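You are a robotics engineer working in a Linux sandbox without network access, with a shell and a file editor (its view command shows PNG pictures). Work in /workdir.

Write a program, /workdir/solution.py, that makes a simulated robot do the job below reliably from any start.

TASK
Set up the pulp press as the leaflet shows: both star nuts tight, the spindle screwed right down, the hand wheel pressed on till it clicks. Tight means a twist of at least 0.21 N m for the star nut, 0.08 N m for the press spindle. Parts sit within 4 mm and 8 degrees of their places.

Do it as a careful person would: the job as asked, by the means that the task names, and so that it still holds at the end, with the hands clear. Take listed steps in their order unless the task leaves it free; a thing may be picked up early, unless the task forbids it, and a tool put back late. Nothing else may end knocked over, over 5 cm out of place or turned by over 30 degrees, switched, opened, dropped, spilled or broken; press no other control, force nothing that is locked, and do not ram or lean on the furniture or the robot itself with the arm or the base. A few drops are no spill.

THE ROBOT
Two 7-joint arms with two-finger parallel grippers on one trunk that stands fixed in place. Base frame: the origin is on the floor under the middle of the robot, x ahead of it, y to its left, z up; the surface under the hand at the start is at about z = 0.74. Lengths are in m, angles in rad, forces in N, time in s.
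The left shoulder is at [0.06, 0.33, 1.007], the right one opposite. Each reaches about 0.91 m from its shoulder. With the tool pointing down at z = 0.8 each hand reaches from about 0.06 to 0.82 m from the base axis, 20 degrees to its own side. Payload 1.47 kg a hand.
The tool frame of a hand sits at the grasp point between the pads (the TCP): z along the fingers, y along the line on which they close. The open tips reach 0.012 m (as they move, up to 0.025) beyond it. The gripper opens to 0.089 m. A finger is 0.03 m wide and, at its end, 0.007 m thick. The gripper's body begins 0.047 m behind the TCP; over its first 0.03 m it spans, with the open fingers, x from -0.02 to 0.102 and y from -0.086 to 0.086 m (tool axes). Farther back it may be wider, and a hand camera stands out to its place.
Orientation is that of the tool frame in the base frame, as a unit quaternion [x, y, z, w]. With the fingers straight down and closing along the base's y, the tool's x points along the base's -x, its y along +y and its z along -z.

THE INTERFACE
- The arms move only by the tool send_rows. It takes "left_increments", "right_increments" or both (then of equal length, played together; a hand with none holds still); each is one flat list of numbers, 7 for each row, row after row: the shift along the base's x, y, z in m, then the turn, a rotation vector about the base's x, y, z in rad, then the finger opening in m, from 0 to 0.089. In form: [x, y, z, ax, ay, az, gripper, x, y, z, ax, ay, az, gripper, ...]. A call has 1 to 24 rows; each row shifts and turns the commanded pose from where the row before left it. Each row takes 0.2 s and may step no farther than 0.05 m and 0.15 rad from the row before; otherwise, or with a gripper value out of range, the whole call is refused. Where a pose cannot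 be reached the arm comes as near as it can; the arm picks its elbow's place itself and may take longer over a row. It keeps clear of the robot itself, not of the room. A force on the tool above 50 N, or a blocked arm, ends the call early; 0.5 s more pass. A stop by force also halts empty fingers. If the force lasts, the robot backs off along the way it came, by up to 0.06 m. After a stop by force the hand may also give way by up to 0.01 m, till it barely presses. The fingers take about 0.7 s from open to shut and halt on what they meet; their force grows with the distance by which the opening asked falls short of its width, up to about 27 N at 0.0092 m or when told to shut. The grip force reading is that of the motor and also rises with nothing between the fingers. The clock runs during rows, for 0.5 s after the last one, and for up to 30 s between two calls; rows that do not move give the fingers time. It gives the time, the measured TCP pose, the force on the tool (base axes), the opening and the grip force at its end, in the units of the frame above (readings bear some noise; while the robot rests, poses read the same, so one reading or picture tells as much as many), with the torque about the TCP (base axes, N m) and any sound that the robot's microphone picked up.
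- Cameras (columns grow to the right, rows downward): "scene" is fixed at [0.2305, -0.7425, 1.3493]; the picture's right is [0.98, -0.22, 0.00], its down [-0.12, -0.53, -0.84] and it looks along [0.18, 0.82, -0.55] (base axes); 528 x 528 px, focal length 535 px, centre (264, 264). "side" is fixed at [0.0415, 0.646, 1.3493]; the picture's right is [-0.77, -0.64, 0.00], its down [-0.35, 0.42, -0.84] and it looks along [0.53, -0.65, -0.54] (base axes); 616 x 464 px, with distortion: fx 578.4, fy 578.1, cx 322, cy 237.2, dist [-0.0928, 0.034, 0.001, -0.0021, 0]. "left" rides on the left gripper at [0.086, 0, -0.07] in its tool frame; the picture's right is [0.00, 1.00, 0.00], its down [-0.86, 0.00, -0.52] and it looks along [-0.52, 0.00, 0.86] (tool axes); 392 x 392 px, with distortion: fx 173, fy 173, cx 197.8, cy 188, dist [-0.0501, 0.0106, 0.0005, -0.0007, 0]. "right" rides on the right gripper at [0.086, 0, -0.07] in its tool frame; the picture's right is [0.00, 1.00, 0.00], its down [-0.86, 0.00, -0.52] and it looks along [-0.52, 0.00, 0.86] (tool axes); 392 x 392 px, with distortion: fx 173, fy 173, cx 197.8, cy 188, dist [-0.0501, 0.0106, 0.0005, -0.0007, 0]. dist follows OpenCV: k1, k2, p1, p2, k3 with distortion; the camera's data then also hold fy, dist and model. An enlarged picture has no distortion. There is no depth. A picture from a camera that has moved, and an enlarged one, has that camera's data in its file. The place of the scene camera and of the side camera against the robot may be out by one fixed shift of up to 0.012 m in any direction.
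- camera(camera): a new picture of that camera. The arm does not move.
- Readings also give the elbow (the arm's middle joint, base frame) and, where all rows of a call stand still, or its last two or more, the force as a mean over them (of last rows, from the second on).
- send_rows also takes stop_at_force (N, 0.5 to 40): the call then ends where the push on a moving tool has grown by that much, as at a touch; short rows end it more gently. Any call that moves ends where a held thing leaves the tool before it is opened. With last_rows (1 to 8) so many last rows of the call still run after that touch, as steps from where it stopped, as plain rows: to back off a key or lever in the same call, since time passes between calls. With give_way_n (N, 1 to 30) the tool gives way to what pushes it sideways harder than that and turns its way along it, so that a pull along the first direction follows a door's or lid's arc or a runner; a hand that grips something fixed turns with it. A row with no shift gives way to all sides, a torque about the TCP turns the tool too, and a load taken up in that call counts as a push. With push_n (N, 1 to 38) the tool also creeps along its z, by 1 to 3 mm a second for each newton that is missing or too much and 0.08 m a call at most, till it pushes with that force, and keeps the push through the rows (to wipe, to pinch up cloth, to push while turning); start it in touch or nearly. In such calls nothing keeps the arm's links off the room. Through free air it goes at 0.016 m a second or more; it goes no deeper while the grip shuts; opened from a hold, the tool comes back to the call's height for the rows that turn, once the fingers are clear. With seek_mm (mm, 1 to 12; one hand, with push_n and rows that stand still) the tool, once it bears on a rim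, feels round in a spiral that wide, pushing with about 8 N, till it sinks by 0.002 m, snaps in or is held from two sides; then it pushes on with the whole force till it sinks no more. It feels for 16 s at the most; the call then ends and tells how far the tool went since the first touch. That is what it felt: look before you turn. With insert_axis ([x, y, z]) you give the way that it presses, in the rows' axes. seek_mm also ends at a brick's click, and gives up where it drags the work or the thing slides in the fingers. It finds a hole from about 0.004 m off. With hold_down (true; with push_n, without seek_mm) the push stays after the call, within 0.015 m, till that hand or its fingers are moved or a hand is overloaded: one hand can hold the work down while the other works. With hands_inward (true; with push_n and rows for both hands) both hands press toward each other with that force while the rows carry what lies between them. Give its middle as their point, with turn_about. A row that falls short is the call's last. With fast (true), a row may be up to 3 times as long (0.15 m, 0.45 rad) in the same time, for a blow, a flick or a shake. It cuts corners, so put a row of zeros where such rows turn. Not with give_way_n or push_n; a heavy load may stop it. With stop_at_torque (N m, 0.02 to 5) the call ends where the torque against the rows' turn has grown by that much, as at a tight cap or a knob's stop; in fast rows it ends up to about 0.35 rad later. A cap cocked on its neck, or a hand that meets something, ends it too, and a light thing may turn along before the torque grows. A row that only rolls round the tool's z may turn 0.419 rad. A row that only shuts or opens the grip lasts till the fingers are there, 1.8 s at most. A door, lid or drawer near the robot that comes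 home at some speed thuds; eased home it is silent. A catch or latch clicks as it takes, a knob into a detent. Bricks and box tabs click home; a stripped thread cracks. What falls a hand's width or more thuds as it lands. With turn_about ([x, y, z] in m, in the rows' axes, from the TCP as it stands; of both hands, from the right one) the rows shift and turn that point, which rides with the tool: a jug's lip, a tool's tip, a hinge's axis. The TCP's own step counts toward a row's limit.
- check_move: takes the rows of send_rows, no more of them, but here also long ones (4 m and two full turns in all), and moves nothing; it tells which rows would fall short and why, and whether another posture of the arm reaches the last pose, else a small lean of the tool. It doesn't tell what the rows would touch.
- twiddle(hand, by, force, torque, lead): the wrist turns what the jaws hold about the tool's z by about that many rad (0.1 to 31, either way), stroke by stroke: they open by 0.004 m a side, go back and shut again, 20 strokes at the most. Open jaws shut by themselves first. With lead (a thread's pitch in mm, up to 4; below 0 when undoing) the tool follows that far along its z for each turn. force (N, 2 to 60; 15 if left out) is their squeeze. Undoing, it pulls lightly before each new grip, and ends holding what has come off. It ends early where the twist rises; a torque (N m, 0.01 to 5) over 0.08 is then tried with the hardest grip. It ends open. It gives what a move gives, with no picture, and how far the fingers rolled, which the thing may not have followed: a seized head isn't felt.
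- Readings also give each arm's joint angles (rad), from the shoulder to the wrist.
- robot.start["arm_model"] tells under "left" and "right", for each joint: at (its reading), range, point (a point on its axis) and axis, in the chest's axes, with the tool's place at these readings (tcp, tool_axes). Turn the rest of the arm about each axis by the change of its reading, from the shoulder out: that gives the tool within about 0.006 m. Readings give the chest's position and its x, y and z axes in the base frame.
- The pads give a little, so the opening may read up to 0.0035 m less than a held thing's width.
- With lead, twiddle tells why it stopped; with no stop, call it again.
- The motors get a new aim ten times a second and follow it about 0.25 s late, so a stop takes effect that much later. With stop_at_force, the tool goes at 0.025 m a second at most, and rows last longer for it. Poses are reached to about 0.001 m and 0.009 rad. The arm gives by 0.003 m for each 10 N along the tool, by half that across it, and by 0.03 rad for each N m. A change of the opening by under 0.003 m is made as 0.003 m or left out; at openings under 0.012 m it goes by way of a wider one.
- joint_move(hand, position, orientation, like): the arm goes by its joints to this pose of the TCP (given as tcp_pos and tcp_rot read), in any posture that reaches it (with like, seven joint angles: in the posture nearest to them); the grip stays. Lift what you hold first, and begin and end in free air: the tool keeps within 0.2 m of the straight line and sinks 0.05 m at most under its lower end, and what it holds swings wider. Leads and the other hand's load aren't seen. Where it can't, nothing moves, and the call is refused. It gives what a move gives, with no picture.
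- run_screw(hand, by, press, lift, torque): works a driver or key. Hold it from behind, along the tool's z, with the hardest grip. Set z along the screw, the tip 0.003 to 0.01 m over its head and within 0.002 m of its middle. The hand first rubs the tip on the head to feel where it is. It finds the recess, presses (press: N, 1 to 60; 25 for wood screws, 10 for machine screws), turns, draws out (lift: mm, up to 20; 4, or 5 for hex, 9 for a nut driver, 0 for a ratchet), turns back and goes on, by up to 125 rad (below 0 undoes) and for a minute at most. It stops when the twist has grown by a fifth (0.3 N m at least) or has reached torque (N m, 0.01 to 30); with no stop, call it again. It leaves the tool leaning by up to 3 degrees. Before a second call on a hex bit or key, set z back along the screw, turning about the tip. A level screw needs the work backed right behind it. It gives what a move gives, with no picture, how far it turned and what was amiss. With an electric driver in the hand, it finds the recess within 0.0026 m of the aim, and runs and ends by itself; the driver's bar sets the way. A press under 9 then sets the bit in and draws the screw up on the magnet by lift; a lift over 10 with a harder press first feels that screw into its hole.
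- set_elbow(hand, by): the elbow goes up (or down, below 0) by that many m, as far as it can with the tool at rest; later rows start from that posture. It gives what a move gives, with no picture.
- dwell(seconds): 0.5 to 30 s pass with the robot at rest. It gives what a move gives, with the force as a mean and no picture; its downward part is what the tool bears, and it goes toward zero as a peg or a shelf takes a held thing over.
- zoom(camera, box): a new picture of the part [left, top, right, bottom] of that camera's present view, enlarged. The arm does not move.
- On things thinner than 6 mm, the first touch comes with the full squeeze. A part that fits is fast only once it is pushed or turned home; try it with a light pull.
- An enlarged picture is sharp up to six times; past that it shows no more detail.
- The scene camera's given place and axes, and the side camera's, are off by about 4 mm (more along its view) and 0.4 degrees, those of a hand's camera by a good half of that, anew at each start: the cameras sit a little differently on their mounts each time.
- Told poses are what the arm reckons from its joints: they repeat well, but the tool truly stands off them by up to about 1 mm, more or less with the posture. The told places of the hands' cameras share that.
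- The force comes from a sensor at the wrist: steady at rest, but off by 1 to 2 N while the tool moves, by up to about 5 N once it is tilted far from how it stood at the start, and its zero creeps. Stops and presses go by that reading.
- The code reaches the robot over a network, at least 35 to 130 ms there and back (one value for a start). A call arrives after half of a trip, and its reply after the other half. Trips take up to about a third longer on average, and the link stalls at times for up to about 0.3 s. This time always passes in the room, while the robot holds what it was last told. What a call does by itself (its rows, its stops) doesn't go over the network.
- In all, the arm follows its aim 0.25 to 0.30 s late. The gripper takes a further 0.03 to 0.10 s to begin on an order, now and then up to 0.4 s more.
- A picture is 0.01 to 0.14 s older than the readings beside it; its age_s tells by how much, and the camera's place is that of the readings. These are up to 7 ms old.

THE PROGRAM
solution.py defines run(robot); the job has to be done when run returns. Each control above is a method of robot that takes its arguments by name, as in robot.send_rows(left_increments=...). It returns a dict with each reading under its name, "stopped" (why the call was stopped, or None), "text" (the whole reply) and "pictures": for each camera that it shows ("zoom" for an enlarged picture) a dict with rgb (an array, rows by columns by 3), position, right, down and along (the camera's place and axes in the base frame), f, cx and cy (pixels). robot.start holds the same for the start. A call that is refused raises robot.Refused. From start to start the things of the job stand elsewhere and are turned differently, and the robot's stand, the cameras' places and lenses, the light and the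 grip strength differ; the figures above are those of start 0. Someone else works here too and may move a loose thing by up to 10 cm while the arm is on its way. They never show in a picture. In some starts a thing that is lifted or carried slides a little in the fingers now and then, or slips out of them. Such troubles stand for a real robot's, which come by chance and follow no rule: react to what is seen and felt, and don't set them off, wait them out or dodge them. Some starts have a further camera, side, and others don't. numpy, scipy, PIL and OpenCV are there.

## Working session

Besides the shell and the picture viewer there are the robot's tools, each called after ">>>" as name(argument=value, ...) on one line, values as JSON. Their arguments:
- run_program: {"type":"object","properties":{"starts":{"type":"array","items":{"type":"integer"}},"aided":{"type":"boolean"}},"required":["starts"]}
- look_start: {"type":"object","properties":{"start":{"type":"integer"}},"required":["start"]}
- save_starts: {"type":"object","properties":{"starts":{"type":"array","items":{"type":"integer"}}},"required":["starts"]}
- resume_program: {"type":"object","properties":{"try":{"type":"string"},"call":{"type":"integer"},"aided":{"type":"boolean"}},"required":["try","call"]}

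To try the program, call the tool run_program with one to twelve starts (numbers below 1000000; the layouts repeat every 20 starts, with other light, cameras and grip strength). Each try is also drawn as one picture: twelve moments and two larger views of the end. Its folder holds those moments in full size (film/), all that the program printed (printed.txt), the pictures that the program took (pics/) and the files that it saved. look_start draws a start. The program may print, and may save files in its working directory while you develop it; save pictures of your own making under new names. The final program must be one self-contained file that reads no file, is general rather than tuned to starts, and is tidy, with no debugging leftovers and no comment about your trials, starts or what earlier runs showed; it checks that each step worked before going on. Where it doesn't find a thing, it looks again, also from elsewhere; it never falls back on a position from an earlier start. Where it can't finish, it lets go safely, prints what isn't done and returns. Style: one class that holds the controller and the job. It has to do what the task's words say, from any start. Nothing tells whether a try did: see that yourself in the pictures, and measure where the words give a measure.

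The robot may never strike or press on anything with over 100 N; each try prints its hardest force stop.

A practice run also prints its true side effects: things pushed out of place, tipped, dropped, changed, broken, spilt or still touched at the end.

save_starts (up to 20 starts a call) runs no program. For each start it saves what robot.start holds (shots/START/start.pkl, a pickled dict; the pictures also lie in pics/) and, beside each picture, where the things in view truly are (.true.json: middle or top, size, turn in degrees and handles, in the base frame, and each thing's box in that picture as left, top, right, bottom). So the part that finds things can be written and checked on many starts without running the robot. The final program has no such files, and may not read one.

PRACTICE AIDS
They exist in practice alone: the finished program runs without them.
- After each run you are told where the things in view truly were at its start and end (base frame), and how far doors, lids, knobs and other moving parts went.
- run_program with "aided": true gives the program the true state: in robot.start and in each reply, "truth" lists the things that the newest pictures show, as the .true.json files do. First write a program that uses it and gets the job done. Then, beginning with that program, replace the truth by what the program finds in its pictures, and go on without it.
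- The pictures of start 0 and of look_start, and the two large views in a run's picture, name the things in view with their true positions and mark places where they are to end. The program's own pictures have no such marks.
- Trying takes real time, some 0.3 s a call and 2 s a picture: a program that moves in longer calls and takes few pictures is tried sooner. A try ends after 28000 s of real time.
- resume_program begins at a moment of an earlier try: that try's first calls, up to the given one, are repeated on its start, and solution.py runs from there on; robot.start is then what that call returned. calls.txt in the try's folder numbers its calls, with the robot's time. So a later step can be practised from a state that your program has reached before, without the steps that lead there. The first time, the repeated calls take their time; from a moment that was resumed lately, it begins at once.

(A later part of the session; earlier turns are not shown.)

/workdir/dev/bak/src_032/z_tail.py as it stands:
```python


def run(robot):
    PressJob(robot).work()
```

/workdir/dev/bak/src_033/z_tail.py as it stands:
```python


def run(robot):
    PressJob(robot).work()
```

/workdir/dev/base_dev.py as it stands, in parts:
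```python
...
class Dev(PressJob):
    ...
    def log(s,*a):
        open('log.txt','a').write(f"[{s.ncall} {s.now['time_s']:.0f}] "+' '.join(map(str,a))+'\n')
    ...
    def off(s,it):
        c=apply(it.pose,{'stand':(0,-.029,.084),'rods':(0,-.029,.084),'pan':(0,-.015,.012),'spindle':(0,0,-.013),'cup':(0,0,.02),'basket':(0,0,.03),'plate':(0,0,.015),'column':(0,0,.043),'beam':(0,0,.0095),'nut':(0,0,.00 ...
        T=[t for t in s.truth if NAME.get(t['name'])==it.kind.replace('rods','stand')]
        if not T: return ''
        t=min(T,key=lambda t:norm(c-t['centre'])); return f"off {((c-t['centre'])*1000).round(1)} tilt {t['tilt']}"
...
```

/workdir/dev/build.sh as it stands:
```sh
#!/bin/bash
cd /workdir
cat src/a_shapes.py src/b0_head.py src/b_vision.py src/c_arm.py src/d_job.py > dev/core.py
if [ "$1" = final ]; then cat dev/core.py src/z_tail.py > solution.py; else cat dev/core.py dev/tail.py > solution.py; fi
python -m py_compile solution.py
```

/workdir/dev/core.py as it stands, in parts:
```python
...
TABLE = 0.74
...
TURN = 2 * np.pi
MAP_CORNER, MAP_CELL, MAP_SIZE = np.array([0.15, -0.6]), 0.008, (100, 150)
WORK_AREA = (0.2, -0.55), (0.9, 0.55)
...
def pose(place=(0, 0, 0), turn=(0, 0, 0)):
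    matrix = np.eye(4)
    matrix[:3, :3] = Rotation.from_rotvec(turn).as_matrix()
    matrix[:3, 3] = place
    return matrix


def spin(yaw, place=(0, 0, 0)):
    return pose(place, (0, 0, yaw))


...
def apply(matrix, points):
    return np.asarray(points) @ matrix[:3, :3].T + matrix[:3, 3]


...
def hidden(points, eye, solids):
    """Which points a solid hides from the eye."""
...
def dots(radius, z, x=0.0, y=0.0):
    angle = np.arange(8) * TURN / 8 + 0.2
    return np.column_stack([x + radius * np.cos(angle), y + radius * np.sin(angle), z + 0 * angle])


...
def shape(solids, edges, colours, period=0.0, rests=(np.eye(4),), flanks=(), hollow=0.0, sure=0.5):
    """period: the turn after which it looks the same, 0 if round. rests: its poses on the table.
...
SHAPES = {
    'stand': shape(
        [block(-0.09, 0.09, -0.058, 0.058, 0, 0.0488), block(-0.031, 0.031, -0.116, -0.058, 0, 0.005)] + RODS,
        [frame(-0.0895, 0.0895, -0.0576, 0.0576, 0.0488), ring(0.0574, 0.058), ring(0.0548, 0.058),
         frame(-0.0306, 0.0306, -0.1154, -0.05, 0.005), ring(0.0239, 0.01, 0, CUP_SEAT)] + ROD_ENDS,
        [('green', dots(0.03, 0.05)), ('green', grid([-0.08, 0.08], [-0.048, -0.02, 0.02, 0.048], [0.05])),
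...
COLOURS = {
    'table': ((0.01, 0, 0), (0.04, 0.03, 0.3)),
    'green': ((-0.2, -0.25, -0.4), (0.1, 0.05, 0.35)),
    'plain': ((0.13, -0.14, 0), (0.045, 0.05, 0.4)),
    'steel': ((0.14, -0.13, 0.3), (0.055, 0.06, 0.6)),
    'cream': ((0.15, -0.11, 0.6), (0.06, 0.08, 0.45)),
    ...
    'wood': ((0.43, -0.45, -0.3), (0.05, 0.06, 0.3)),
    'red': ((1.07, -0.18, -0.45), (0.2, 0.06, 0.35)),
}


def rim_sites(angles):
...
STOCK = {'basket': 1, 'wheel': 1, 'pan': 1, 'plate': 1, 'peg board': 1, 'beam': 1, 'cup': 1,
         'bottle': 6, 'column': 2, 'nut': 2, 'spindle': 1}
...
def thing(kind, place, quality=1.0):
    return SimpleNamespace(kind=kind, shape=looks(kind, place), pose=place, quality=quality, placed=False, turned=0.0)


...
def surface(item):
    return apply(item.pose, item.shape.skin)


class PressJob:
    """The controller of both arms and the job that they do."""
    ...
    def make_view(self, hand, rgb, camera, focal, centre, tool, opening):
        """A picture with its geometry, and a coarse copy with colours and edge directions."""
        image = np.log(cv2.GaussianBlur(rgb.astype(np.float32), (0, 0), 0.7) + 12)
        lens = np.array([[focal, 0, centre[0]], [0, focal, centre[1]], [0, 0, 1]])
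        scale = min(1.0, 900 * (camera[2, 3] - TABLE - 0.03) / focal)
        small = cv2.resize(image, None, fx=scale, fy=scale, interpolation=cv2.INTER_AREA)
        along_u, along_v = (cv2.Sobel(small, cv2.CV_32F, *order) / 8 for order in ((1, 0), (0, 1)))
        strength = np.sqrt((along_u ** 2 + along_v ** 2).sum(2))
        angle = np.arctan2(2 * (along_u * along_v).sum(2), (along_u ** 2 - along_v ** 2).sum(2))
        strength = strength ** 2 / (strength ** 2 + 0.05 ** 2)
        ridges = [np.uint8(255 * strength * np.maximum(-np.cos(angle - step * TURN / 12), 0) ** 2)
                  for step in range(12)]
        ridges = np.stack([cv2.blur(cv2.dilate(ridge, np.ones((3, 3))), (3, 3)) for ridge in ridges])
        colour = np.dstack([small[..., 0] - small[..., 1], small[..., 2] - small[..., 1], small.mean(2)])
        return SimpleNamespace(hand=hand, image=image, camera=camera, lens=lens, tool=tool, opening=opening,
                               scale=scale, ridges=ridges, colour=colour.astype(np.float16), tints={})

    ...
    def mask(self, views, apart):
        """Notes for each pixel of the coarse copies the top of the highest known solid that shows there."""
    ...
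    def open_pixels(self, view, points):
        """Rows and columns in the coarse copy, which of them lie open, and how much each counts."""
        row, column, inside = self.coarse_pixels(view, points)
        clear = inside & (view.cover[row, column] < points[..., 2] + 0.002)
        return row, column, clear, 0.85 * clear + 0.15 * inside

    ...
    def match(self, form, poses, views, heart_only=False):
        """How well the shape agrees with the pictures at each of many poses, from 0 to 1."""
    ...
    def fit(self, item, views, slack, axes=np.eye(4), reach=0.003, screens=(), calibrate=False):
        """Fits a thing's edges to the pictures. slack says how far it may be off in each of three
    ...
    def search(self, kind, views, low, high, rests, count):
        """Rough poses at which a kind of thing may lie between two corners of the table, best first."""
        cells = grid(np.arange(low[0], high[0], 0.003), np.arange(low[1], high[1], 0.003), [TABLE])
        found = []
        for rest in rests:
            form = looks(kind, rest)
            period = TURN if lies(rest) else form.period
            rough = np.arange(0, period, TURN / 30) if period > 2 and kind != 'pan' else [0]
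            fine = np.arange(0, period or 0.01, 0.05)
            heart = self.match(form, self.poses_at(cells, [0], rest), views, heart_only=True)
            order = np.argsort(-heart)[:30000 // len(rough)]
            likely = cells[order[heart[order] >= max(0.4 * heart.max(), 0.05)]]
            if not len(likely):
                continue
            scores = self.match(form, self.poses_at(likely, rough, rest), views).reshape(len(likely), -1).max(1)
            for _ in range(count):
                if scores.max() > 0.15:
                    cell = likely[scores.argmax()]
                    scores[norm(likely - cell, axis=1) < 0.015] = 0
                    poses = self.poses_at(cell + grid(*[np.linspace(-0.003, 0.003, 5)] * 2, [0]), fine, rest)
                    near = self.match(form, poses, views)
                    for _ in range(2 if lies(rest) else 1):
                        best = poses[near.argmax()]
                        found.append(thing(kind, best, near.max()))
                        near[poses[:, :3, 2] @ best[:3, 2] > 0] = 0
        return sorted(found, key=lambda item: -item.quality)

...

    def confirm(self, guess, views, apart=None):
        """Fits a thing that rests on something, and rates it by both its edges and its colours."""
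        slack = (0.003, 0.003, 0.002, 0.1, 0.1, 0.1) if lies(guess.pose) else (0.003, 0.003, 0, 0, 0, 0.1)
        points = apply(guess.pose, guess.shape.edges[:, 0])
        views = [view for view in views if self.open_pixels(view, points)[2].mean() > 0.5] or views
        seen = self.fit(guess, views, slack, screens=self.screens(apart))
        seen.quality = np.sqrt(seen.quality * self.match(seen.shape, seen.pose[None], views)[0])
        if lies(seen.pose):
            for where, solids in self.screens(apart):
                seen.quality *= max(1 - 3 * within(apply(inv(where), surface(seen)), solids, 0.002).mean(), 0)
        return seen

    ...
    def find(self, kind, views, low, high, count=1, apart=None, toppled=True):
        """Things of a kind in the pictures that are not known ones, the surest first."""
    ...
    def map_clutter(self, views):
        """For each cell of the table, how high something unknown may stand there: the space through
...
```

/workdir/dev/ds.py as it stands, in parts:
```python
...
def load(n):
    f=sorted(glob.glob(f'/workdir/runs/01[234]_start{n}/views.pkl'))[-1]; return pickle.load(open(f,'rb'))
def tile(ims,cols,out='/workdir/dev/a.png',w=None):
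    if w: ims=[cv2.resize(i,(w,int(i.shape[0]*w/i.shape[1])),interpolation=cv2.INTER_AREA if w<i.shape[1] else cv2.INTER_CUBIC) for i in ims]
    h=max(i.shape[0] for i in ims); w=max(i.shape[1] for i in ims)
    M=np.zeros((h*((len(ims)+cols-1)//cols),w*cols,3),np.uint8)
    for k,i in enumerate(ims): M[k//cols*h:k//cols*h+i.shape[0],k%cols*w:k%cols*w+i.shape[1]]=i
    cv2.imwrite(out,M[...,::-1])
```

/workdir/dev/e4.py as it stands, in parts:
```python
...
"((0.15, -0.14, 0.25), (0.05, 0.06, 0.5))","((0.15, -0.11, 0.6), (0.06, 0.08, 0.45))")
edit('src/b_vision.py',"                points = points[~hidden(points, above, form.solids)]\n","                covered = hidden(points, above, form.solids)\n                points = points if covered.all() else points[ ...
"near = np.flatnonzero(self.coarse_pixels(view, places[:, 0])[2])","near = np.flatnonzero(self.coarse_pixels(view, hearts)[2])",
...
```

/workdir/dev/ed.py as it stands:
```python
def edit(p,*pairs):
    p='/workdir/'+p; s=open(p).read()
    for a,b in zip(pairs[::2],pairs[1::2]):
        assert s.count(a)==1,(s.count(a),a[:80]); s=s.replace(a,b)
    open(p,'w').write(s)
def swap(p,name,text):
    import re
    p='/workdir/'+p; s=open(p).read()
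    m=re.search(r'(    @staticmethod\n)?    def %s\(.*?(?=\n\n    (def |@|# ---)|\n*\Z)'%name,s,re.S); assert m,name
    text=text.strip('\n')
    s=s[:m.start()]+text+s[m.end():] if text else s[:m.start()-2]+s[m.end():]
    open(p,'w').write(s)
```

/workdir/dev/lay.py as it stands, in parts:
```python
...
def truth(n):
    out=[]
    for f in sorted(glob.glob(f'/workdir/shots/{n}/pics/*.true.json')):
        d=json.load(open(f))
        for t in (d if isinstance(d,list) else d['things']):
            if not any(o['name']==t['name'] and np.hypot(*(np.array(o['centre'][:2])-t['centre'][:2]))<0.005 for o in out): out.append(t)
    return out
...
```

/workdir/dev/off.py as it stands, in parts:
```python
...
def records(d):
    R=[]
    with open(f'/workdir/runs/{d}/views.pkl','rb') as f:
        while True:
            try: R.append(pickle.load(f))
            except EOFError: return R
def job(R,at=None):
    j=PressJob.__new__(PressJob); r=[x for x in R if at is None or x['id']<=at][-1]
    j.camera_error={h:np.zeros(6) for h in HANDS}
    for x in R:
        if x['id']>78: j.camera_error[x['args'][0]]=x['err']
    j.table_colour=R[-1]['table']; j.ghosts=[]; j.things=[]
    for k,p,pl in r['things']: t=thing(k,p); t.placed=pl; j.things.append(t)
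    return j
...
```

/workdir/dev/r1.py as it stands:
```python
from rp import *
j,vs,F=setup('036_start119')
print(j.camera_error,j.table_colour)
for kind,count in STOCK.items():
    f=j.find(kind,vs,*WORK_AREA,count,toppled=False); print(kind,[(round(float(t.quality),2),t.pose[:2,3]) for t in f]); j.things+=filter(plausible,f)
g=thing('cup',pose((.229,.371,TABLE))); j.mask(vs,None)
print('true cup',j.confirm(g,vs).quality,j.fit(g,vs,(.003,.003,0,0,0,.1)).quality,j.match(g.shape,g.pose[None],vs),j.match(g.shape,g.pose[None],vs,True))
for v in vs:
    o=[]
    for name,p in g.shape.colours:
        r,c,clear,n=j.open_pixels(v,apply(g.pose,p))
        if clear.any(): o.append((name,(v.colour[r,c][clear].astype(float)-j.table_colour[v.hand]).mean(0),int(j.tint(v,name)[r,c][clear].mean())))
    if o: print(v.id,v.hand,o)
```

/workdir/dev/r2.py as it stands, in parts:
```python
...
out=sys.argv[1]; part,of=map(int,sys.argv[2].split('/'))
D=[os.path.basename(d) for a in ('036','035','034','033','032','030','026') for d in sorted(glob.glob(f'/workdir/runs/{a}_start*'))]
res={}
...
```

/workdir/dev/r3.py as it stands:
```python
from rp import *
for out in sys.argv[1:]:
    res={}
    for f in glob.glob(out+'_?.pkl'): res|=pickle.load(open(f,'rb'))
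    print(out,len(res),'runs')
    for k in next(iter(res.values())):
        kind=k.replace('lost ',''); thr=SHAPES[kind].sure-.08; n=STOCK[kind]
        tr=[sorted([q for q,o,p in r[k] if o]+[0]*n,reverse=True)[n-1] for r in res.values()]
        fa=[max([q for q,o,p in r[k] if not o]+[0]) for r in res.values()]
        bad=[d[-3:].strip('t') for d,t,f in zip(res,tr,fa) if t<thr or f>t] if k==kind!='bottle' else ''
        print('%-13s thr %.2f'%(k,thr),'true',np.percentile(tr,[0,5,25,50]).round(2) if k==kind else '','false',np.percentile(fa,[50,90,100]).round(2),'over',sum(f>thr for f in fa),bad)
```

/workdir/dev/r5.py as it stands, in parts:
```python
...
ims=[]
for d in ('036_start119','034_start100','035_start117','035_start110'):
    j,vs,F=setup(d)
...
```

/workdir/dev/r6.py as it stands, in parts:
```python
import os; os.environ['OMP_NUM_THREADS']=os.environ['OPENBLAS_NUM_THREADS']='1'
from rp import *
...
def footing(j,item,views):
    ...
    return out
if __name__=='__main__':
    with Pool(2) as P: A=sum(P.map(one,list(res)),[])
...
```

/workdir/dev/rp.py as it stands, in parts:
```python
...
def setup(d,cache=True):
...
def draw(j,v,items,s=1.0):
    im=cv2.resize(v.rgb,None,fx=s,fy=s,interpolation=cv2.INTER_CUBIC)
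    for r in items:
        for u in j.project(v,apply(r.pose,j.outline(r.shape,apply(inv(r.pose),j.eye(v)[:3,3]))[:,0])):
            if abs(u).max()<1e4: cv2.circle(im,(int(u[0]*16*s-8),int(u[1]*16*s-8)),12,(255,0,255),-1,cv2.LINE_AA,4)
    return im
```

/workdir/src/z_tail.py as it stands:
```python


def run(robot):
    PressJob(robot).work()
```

```bash
cd /workdir/dev && cat > e11.py <<'E'
from ed import *
swap('src/b_vision.py','tint','''
    def ground(self, view):
        """Which pixels of the coarse copy show the table, in light or in shade, and how far the
        table's colour round each pixel is off its usual one."""
        if not view.ground:
            offset = np.float32(view.colour - self.table_colour[view.hand])
            bare = (offset[..., 1] - offset[..., 0] > -0.16) & (offset[..., 1] > -0.17)
            weight = cv2.blur(np.float32(bare), (80, 80))[..., None] + 0.05
            shade = cv2.blur(offset * bare[..., None], (80, 80)) / weight
            view.ground = SimpleNamespace(bare=bare, shade=np.float16(shade))
        return view.ground

    def tint(self, view, name):
        """How well each pixel of the coarse copy agrees with a colour, from 0 to 255. A thing may
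        share the shade or the glare of the table round it."""
        if name not in view.tints:
            (middle, spread), shade = COLOURS[name], self.ground(view).shade
            stray = view.colour - self.table_colour[view.hand] - middle
            stray -= np.clip(stray, np.minimum(shade, 0), np.maximum(shade, 0))
            view.tints[name] = np.uint8(255 / (1 + (((stray / spread) ** 2).sum(2) / 4) ** 2))
        return view.tints[name]
''')
edit('src/b_vision.py','colour=colour.astype(np.float16), tints={})','colour=colour.astype(np.float16), tints={}, ground=None)',
'''    def confirm(self, guess, views, apart=None):
        """Fits a thing that rests on something, and rates it by both its edges and its colours."""
''','''    def footing(self, item, views):
        """Up to 1, by the share of bare table in what shows of the ground close round a thing.
        It is low for a likeness on the floor or in the leaflet."""
        ways, flat = np.vstack([dots(1, 0), apply(spin(TURN / 16), dots(1, 0))])[:, :2], surface(item)[:, :2]
        points = np.insert(flat[(flat @ ways.T).argmax(0)] + 0.008 * ways, 2, TABLE, axis=1)
        shown, bare = np.zeros((2, len(points)), bool)
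        for view in views:
            row, column, clear, _ = self.open_pixels(view, points)
            if clear.any():
                eye = apply(inv(item.pose), self.eye(view)[:3, 3])
                clear &= ~hidden(apply(inv(item.pose), points), eye, item.shape.solids)
                shown |= clear
                bare |= clear & self.ground(view).bare[row, column]
        return min((bare.sum() + 1) / (shown.sum() + 1) / 0.8, 1)

    def confirm(self, guess, views, apart=None):
        """Fits a thing that rests on something, and rates it by its edges, its colours and its footing."""
''',
'''        seen.quality = np.sqrt(seen.quality * self.match(seen.shape, seen.pose[None], views)[0])
''','''        seen.quality = np.sqrt(seen.quality * self.match(seen.shape, seen.pose[None], views)[0])
        seen.quality *= self.footing(seen, views)
''')
E
python e11.py && cd .. && cat src/a_shapes.py src/b0_head.py src/b_vision.py src/c_arm.py src/d_job.py > dev/core.py && cd dev && python r1.py 2>&1 | cut -c1-260; (python r2.py new 0/2 > r2a.txt 2>&1 & python r2.py new 1/2 > r2b.txt 2>&1 & wait); cat r2a.txt r2b.txt; python r3.py base new
```

```text
{'left': array([-0.001, -0.003, -0.004, -0.002,  0.   ,  0.001]), 'right': array([ 0.001,  0.002, -0.002, -0.001, -0.001, -0.001])} {'right': array([-0.124, -0.015,  4.637]), 'left': array([-0.134, -0.006,  4.691])}
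basket [(0.76, array([0.333, 0.362]))]
wheel [(0.76, array([ 0.411, -0.162]))]
pan [(0.71, array([0.484, 0.287]))]
plate [(0.67, array([0.237, 0.268]))]
peg board [(0.72, array([ 0.455, -0.058]))]
beam [(0.59, array([0.241, 0.065]))]
cup [(0.61, array([0.227, 0.37 ]))]
bottle [(0.88, array([ 0.41 , -0.244])), (0.85, array([ 0.33 , -0.319])), (0.85, array([ 0.41 , -0.319])), (0.84, array([ 0.49 , -0.244])), (0.8, array([ 0.33 , -0.244])), (0.79, array([ 0.49 , -0.319]))]
column [(0.72, array([ 0.455, -0.058])), (0.71, array([ 0.513, -0.074]))]
nut [(0.75, array([ 0.318, -0.018])), (0.74, array([ 0.254, -0.068]))]
spindle [(0.56, array([ 0.377, -0.124]))]
true cup 0.6121074634777726 0.55182594 [0.643] [0.743]
031 left [('plain', array([ 0.149, -0.214, -0.784]), 178), ('white', array([ 0.124, -0.172, -0.013]), 178)]
036 left [('plain', array([ 0.135, -0.223, -0.769]), 200), ('white', array([ 0.136, -0.173,  0.004]), 204)]
Still running in the background as job /tmp/bash_jobs.1000/388279b43534 (pid 29944).
```

```bash
cd /workdir && md5sum solution.py && tail -n 40 /tmp/bash_jobs.1000/388279b43534/stdout | grep -A40 "^base" | cut -c1-150; cat /tmp/bash_jobs.1000/388279b43534/stderr
```

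```text
7f2f1e414825153f2017af6534afe631  solution.py
base 52 runs
basket        thr 0.42 true [0.59 0.59 0.67 0.75] false [0.24 0.3  0.31] over 0 []
wheel         thr 0.42 true [0.54 0.59 0.66 0.72] false [0.   0.27 0.31] over 0 []
pan           thr 0.42 true [0.55 0.59 0.69 0.74] false [0.32 0.36 0.4 ] over 0 []
plate         thr 0.42 true [0.   0.65 0.72 0.77] false [0.32 0.36 0.38] over 0 ['52']
peg board     thr 0.42 true [0.   0.   0.57 0.64] false [0.33 0.58 0.63] over 9 ['109', '111', '71', '49', '114', '94', '54', '49', '54']
beam          thr 0.42 true [0.56 0.61 0.67 0.7 ] false [0.29 0.34 0.36] over 0 []
cup           thr 0.42 true [0.   0.51 0.59 0.62] false [0.4  0.44 0.49] over 13 ['119']
bottle        thr 0.42 true [0. 0. 0. 0.] false [0.78 0.87 0.9 ] over 52 
column        thr 0.42 true [0.56 0.61 0.65 0.68] false [0.4  0.47 0.5 ] over 20 []
nut           thr 0.42 true [0.53 0.55 0.62 0.66] false [0.3  0.34 0.39] over 0 []
spindle       thr 0.30 true [0.45 0.46 0.53 0.56] false [0.15 0.28 0.34] over 4 []
lost cup      thr 0.42 true  false [0.52 0.67 0.73] over 45 
lost basket   thr 0.42 true  false [0.38 0.51 0.55] over 15 
lost plate    thr 0.42 true  false [0.36 0.49 0.63] over 10 
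lost column   thr 0.42 true  false [0.41 0.48 0.52] over 21 
lost nut      thr 0.42 true  false [0.33 0.43 0.47] over 6 
lost spindle  thr 0.30 true  false [0.28 0.34 0.38] over 22 
new 52 runs
basket        thr 0.42 true [0.6  0.61 0.69 0.76] false [0.25 0.3  0.32] over 0 []
wheel         thr 0.42 true [0.55 0.61 0.67 0.73] false [0.   0.26 0.28] over 0 []
pan           thr 0.42 true [0.58 0.61 0.71 0.76] false [0.22 0.33 0.35] over 0 []
plate         thr 0.42 true [0.   0.68 0.73 0.78] false [0.18 0.27 0.35] over 0 ['52']
peg board     thr 0.42 true [0.   0.   0.57 0.64] false [0.34 0.6  0.66] over 10 ['109', '111', '71', '49', '114', '94', '54', '49', '54']
beam          thr 0.42 true [0.57 0.61 0.68 0.72] false [0.29 0.32 0.35] over 0 []
cup           thr 0.42 true [0.52 0.57 0.63 0.67] false [0.28 0.39 0.44] over 3 []
bottle        thr 0.42 true [0. 0. 0. 0.] false [0.79 0.88 0.91] over 52 
column        thr 0.42 true [0.57 0.62 0.65 0.7 ] false [0.34 0.39 0.5 ] over 4 []
nut           thr 0.42 true [0.61 0.65 0.68 0.7 ] false [0.14 0.25 0.33] over 0 []
spindle       thr 0.30 true [0.46 0.47 0.55 0.58] false [0.2  0.28 0.31] over 2 []
lost cup      thr 0.42 true  false [0.38 0.49 0.54] over 17 
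lost basket   thr 0.42 true  false [0.34 0.41 0.46] over 4 
lost plate    thr 0.42 true  false [0.15 0.2  0.25] over 0 
lost column   thr 0.42 true  false [0.33 0.44 0.51] over 7 
lost nut      thr 0.42 true  false [0.2  0.36 0.48] over 2 
lost spindle  thr 0.30 true  false [0.29 0.34 0.39] over 22 
```

```bash
cd /workdir/dev && cat > r7.py <<'E'
import os; os.environ['OMP_NUM_THREADS']=os.environ['OPENBLAS_NUM_THREADS']='1'
import off,core,rp,sys,re,glob,pickle,numpy as np,cv2
from core import *
from multiprocessing import Pool
sys.path.insert(0,'/workdir/dev/bak'); import core_034 as old
cv2.setNumThreads(1)
def as_old(j):
    o=old.PressJob.__new__(old.PressJob); o.__dict__.update(j.__dict__); return o
def one(d):
    R=off.records(d); ids=[r['id'] for r in R]; out=[]
    for l in open(f'/workdir/runs/{d}/log.txt'):
        m=re.search(r'\[(\d+) \d+\] (look|check) (\w+) q (\S+) \[(.*?)\]',l)
        if not m or int(m[1]) not in ids or float(m[4])<.5: continue
        i=ids.index(int(m[1])); p=np.array(m[5].split(),float); qs=[]
        for make in (as_old,lambda j:j):
            j=make(off.job(R,ids[i])); vs=[off.view(j,r) for r in R[i-1:i+1]]
            it=min((t for t in j.things if t.kind==m[3]),key=lambda t:norm(t.pose[:3,3]-p),default=None)
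            if it is None or norm(it.pose[:3,3]-p)>.006: break
            j.mask(vs,it); qs.append(j.confirm(it,vs,it).quality)
        if len(qs)==2: out.append((m[2],m[3],*qs,j.footing(it,vs),d,m[1]))
    return out
if __name__=='__main__':
    res={}
    for f in glob.glob('new_?.pkl'): res|=pickle.load(open(f,'rb'))
    print([(round(q,2),p[:2,3].round(3)) for q,o,p in res['026_start52']['plate']],[t['centre'] for t in rp.truth(12) if 'plate' in t['name']])
    D=[os.path.basename(d) for a in('033','032','024') for d in sorted(glob.glob(f'/workdir/runs/{a}_start*'))]
    with Pool(2) as P: A=sum(P.map(one,D,1),[])
    for key in sorted({a[:2] for a in A}):
        a=np.array([x[2:5] for x in A if x[:2]==key]); print(*key,len(a),'old',np.percentile(a[:,0],[0,50]).round(2),'new',np.percentile(a[:,1],[0,50]).round(2),'worst change %.2f'%(a[:,1]-a[:,0]).min(),'footing min %.2f'%a[:,2].min())
    ims=[]
    for d in ('036_start119','034_start106','035_start110','034_start100'):
        for make in (as_old,lambda j:j):
            j,vs,F=rp.setup(d); j=make(j); j.things+=[thing(k,p) for k in STOCK for q,o,p in res[d][k][:STOCK[k]] if q>.42]; j.map_clutter(vs)
            im=cv2.applyColorMap(np.uint8(j.clutter/.26*255),cv2.COLORMAP_VIRIDIS)[...,::-1].copy()
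            c=((np.concatenate([surface(t) for t in j.things])[:,:2]-MAP_CORNER)/MAP_CELL).round().astype(int).clip(0,np.subtract(MAP_SIZE,1)); im[c[:,0],c[:,1]]=255,255,255; ims.append(im[::-1,::-1])
    from ds import tile; tile(ims[::2]+ims[1::2],4,w=300)
E
time python r7.py
```

```text
[(0.33, array([ 0.684, -0.124])), (0.28, array([0.695, 0.076]))] [[0.25, 0.16, 0.755]]
check basket 22 old [0.32 0.81] new [0.34 0.83] worst change 0.01 footing min 1.00
check beam 22 old [0.58 0.74] new [0.23 0.75] worst change -0.49 footing min 0.31
check column 44 old [0.25 0.47] new [0.25 0.48] worst change -0.13 footing min 0.83
check cup 22 old [0.63 0.75] new [0.48 0.78] worst change -0.18 footing min 0.62
check nut 44 old [0.36 0.74] new [0.48 0.79] worst change 0.00 footing min 1.00
check pan 23 old [0.48 0.63] new [0.49 0.66] worst change 0.00 footing min 1.00
check plate 22 old [0.48 0.54] new [0.48 0.55] worst change 0.00 footing min 1.00
check spindle 22 old [0.46 0.69] new [0.47 0.72] worst change 0.00 footing min 1.00
check wheel 22 old [0.69 0.83] new [0.71 0.88] worst change 0.00 footing min 1.00
look basket 12 old [0.51 0.58] new [0.52 0.6 ] worst change 0.00 footing min 1.00
look beam 3 old [0.74 0.77] new [0.75 0.82] worst change 0.01 footing min 1.00
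look column 9 old [0.77 0.79] new [0.77 0.81] worst change 0.01 footing min 1.00
look cup 8 old [0.65 0.66] new [0.65 0.68] worst change 0.00 footing min 1.00
look nut 7 old [0.16 0.72] new [0.17 0.73] worst change 0.00 footing min 1.00
look pan 2 old [0.82 0.84] new [0.86 0.86] worst change 0.00 footing min 1.00
look spindle 35 old [0.33 0.59] new [0.34 0.6 ] worst change 0.00 footing min 1.00
look wheel 1 old [0.78 0.78] new [0.79 0.79] worst change 0.01 footing min 1.00
real	0m36.056s
user	0m58.928s
sys	0m0.787s
```

View /workdir/dev/a.png

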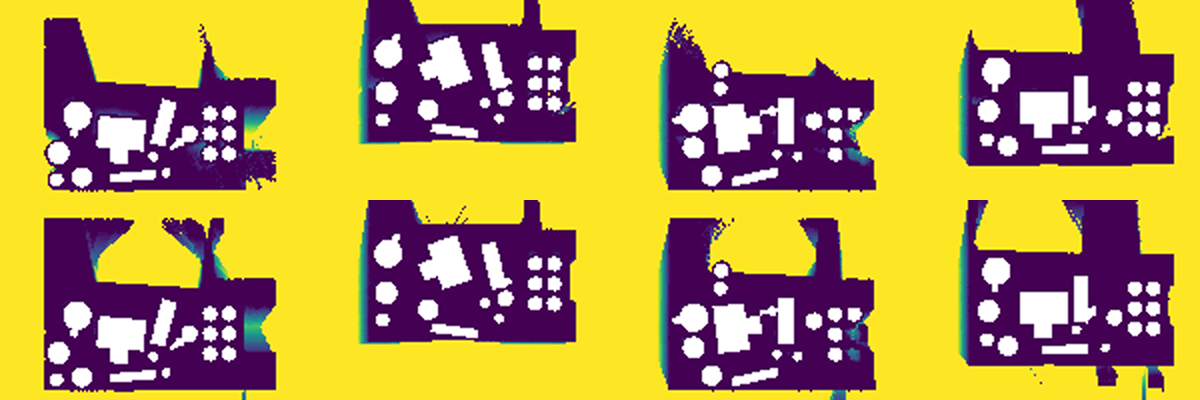

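```bash
cd /workdir/dev && cat > e12.py <<'E'
from ed import *
edit('src/b_vision.py','''        seen.quality *= self.footing(seen, views)
''','',
'rates it by its edges, its colours and its footing.','rates it by both its edges and its colours.',
'''        found = []
        for seen in sorted((self.confirm(guess, views, apart) for guess in guesses), key=lambda item: -item.quality):
''','''        fitted, found = [self.confirm(guess, views, apart) for guess in guesses], []
        for seen in fitted:
            seen.quality *= self.footing(seen, views)
        for seen in sorted(fitted, key=lambda item: -item.quality):
''')
E
python e12.py && cd .. && cat src/a_shapes.py src/b0_head.py src/b_vision.py src/c_arm.py src/d_job.py > dev/core.py && cd dev && cat ../runs/026_start52/printed.txt && cat > r8.py <<'E'
from rp import *
from ds import tile
j,vs,F=setup('026_start52')
for kind in ('basket','wheel','pan'): j.things+=j.find(kind,vs,*WORK_AREA,1,toppled=False)
g=thing('plate',pose((.25,.16,TABLE))); j.mask(vs,None)
print('true',j.confirm(g,vs).quality,j.fit(g,vs,(.003,.003,0,0,0,.1)).quality,j.match(g.shape,g.pose[None],vs),j.match(g.shape,g.pose[None],vs,True)); ims=[]
for v in vs:
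    o=[]
    for name,p in g.shape.colours:
        r,c,clear,n=j.open_pixels(v,apply(g.pose,p))
        if clear.any(): o.append(((v.colour[r,c][clear].astype(float)-j.table_colour[v.hand]).mean(0),int(j.tint(v,name)[r,c][clear].mean())))
    if o: print(v.id,v.hand,o); ims.append(draw(j,v,[g]))
print([(round(float(t.quality),2),t.pose[:2,3]) for t in j.search('plate',vs,*WORK_AREA,SHAPES['plate'].rests,6)])
tile(ims[:5],5,w=260)
E
python r8.py
```

```text
The press is set up.
true 0.3697341730206478 0.60080034 [0.21] [0.252]
018 right [(array([ 0.173, -0.121,  0.605]), 254)]
024 right [(array([ 0.175, -0.112,  0.646]), 254)]
030 left [(array([ 0.135, -0.   ,  0.385]), 48), (array([ 0.134, -0.001,  0.386]), 49)]
036 left [(array([ 0.135, -0.   ,  0.386]), 48), (array([ 0.135, -0.001,  0.386]), 49)]
041 left [(array([0.134, 0.   , 0.386]), 47), (array([ 0.134, -0.021,  0.379]), 98)]
047 left [(array([ 0.135, -0.   ,  0.386]), 48), (array([0.136, 0.001, 0.385]), 49)]
058 left [(array([ 0.166, -0.079, -0.335]), 40), (array([ 0.135, -0.029,  0.075]), 38)]
063 left [(array([ 0.135, -0.002,  0.347]), 48), (array([ 0.135, -0.001,  0.386]), 49)]
076 right [(array([ 0.177, -0.124,  0.605]), 254), (array([ 0.172, -0.133,  0.529]), 236)]
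081 right [(array([ 0.169, -0.123,  0.12 ]), 167), (array([ 0.165, -0.107,  0.223]), 192)]
[(0.28, array([ 0.686, -0.173])), (0.28, array([ 0.695, -0.142])), (0.26, array([ 0.685, -0.124])), (0.25, array([ 0.7  , -0.155])), (0.24, array([ 0.716, -0.142])), (0.24, array([ 0.707, -0.256]))]
```

View /workdir/dev/a.png

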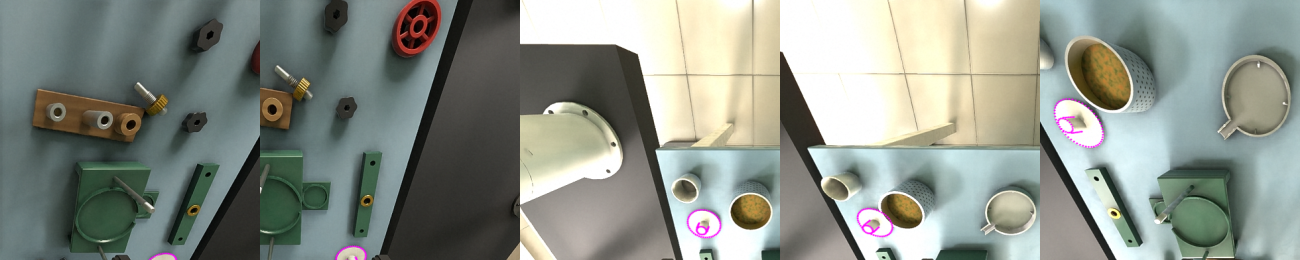

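```bash
cd /workdir/dev && cat > e13.py <<'E'
from ed import *
edit('src/b_vision.py','''            stray -= np.clip(stray, np.minimum(shade, 0), np.maximum(shade, 0))
''','''            stray -= np.clip(stray, np.minimum(shade, 0), np.maximum(shade, 0))
            if name in ('white', 'cream'):
                stray[view.colour[..., 2] > OVEREXPOSED] = 0
''')
edit('src/a_shapes.py','''    'red': ((1.07, -0.18, -0.45), (0.2, 0.06, 0.35)),
}
''','''    'red': ((1.07, -0.18, -0.45), (0.2, 0.06, 0.35)),
}
OVEREXPOSED = np.log(255)
''')
E
python e13.py && cd .. && cat src/a_shapes.py src/b0_head.py src/b_vision.py src/c_arm.py src/d_job.py > dev/core.py && cd dev && python r8.py | grep -v "^0" && sed -i "s/for a in ('036','035','034','033','032','030','026')/for a in sys.argv[3].split(',')/" r2.py && (/usr/bin/time -f "%M kB" python r2.py n2 0/2 026,036 > r2a.txt 2>&1 & python r2.py n2 1/2 026,036 > r2b.txt 2>&1 & wait); cat r2a.txt r2b.txt; python r3.py n2 | cut -c1-120
```

```text
true 0.5859140457771852 0.60080034 [0.53] [0.803]
[(0.55, array([0.25 , 0.158])), (0.29, array([0.695, 0.077])), (0.29, array([ 0.694, -0.082])), (0.28, array([ 0.685, -0.124])), (0.28, array([ 0.686, -0.173])), (0.28, array([ 0.695, -0.142]))]
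bash: line 199: /usr/bin/time: No such file or directory
n2 6 runs
basket        thr 0.42 true [0.66 0.68 0.75 0.78] false [0.13 0.3  0.31] over 0 []
wheel         thr 0.42 true [0.55 0.58 0.68 0.73] false [0.1  0.25 0.27] over 0 []
pan           thr 0.42 true [0.61 0.63 0.7  0.74] false [0.22 0.27 0.3 ] over 0 []
plate         thr 0.42 true [0.59 0.61 0.68 0.73] false [0.2  0.3  0.34] over 0 []
peg board     thr 0.42 true [0.58 0.59 0.63 0.67] false [0.35 0.4  0.41] over 0 []
beam          thr 0.42 true [0.59 0.61 0.69 0.71] false [0.26 0.33 0.33] over 0 []
cup           thr 0.42 true [0.52 0.53 0.59 0.65] false [0.33 0.41 0.43] over 1 []
bottle        thr 0.42 true [0. 0. 0. 0.] false [0.86 0.89 0.89] over 6 
column        thr 0.42 true [0.65 0.65 0.68 0.7 ] false [0.39 0.45 0.45] over 2 []
nut           thr 0.42 true [0.65 0.66 0.7  0.72] false [0.12 0.16 0.17] over 0 []
spindle       thr 0.30 true [0.56 0.56 0.59 0.61] false [0.05 0.27 0.29] over 0 []
lost cup      thr 0.42 true  false [0.39 0.45 0.49] over 1 
lost basket   thr 0.42 true  false [0.34 0.4  0.41] over 0 
lost plate    thr 0.42 true  false [0.14 0.25 0.31] over 0 
lost column   thr 0.42 true  false [0.26 0.39 0.41] over 0 
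lost nut      thr 0.42 true  false [0.12 0.36 0.42] over 1 
lost spindle  thr 0.30 true  false [0.3  0.33 0.34] over 3 
```

```bash
cd /workdir && dev/build.sh final && awk 'length>120' solution.py | wc -l; grep -c "open(\|pickle\|imwrite\|truth" solution.py; cp solution.py dev/bak/final_037.py; cp -r src dev/bak/src_037; md5sum solution.py; diff dev/bak/final_034.py solution.py
```

```text
0
0
498be2ebcb0e4e62fd5c93b7affbfe03  solution.py
311a312
> OVEREXPOSED = np.log(255)
451c452
<                                scale=scale, ridges=ridges, colour=colour.astype(np.float16), tints={})
---
>                                scale=scale, ridges=ridges, colour=colour.astype(np.float16), tints={}, ground=None)
483a485,495
>     def ground(self, view):
>         """Which pixels of the coarse copy show the table, in light or in shade, and how far the
>         table's colour round each pixel is off its usual one."""
>         if not view.ground:
>             offset = np.float32(view.colour - self.table_colour[view.hand])
>             bare = (offset[..., 1] - offset[..., 0] > -0.16) & (offset[..., 1] > -0.17)
>             weight = cv2.blur(np.float32(bare), (80, 80))[..., None] + 0.05
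>             shade = cv2.blur(offset * bare[..., None], (80, 80)) / weight
>             view.ground = SimpleNamespace(bare=bare, shade=np.float16(shade))
>         return view.ground
> 
485c497,498
<         """How well each pixel of the coarse copy agrees with a colour, from 0 to 255."""
---
>         """How well each pixel of the coarse copy agrees with a colour, from 0 to 255. A thing may
>         share the shade or the glare of the table round it."""
487,489c500,505
<             middle, spread = COLOURS[name]
<             stray = (view.colour - self.table_colour[view.hand] - middle) / spread
<             view.tints[name] = np.uint8(255 / (1 + ((stray ** 2).sum(2) / 4) ** 2))
---
>             (middle, spread), shade = COLOURS[name], self.ground(view).shade
>             stray = view.colour - self.table_colour[view.hand] - middle
>             stray -= np.clip(stray, np.minimum(shade, 0), np.maximum(shade, 0))
>             if name in ('white', 'cream'):
>                 stray[view.colour[..., 2] > OVEREXPOSED] = 0
>             view.tints[name] = np.uint8(255 / (1 + (((stray / spread) ** 2).sum(2) / 4) ** 2))
670a687,701
>     def footing(self, item, views):
>         """Up to 1, by the share of bare table in what shows of the ground close round a thing.
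>         It is low for a likeness on the floor or in the leaflet."""
>         ways, flat = np.vstack([dots(1, 0), apply(spin(TURN / 16), dots(1, 0))])[:, :2], surface(item)[:, :2]
>         points = np.insert(flat[(flat @ ways.T).argmax(0)] + 0.008 * ways, 2, TABLE, axis=1)
>         shown, bare = np.zeros((2, len(points)), bool)
>         for view in views:
>             row, column, clear, _ = self.open_pixels(view, points)
>             if clear.any():
>                 eye = apply(inv(item.pose), self.eye(view)[:3, 3])
>                 clear &= ~hidden(apply(inv(item.pose), points), eye, item.shape.solids)
>                 shown |= clear
>                 bare |= clear & self.ground(view).bare[row, column]
>         return min((bare.sum() + 1) / (shown.sum() + 1) / 0.8, 1)
> 
698,699c729,732
<         found = []
<         for seen in sorted((self.confirm(guess, views, apart) for guess in guesses), key=lambda item: -item.quality):
---
>         fitted, found = [self.confirm(guess, views, apart) for guess in guesses], []
>         for seen in fitted:
>             seen.quality *= self.footing(seen, views)
>         for seen in sorted(fitted, key=lambda item: -item.quality):
```

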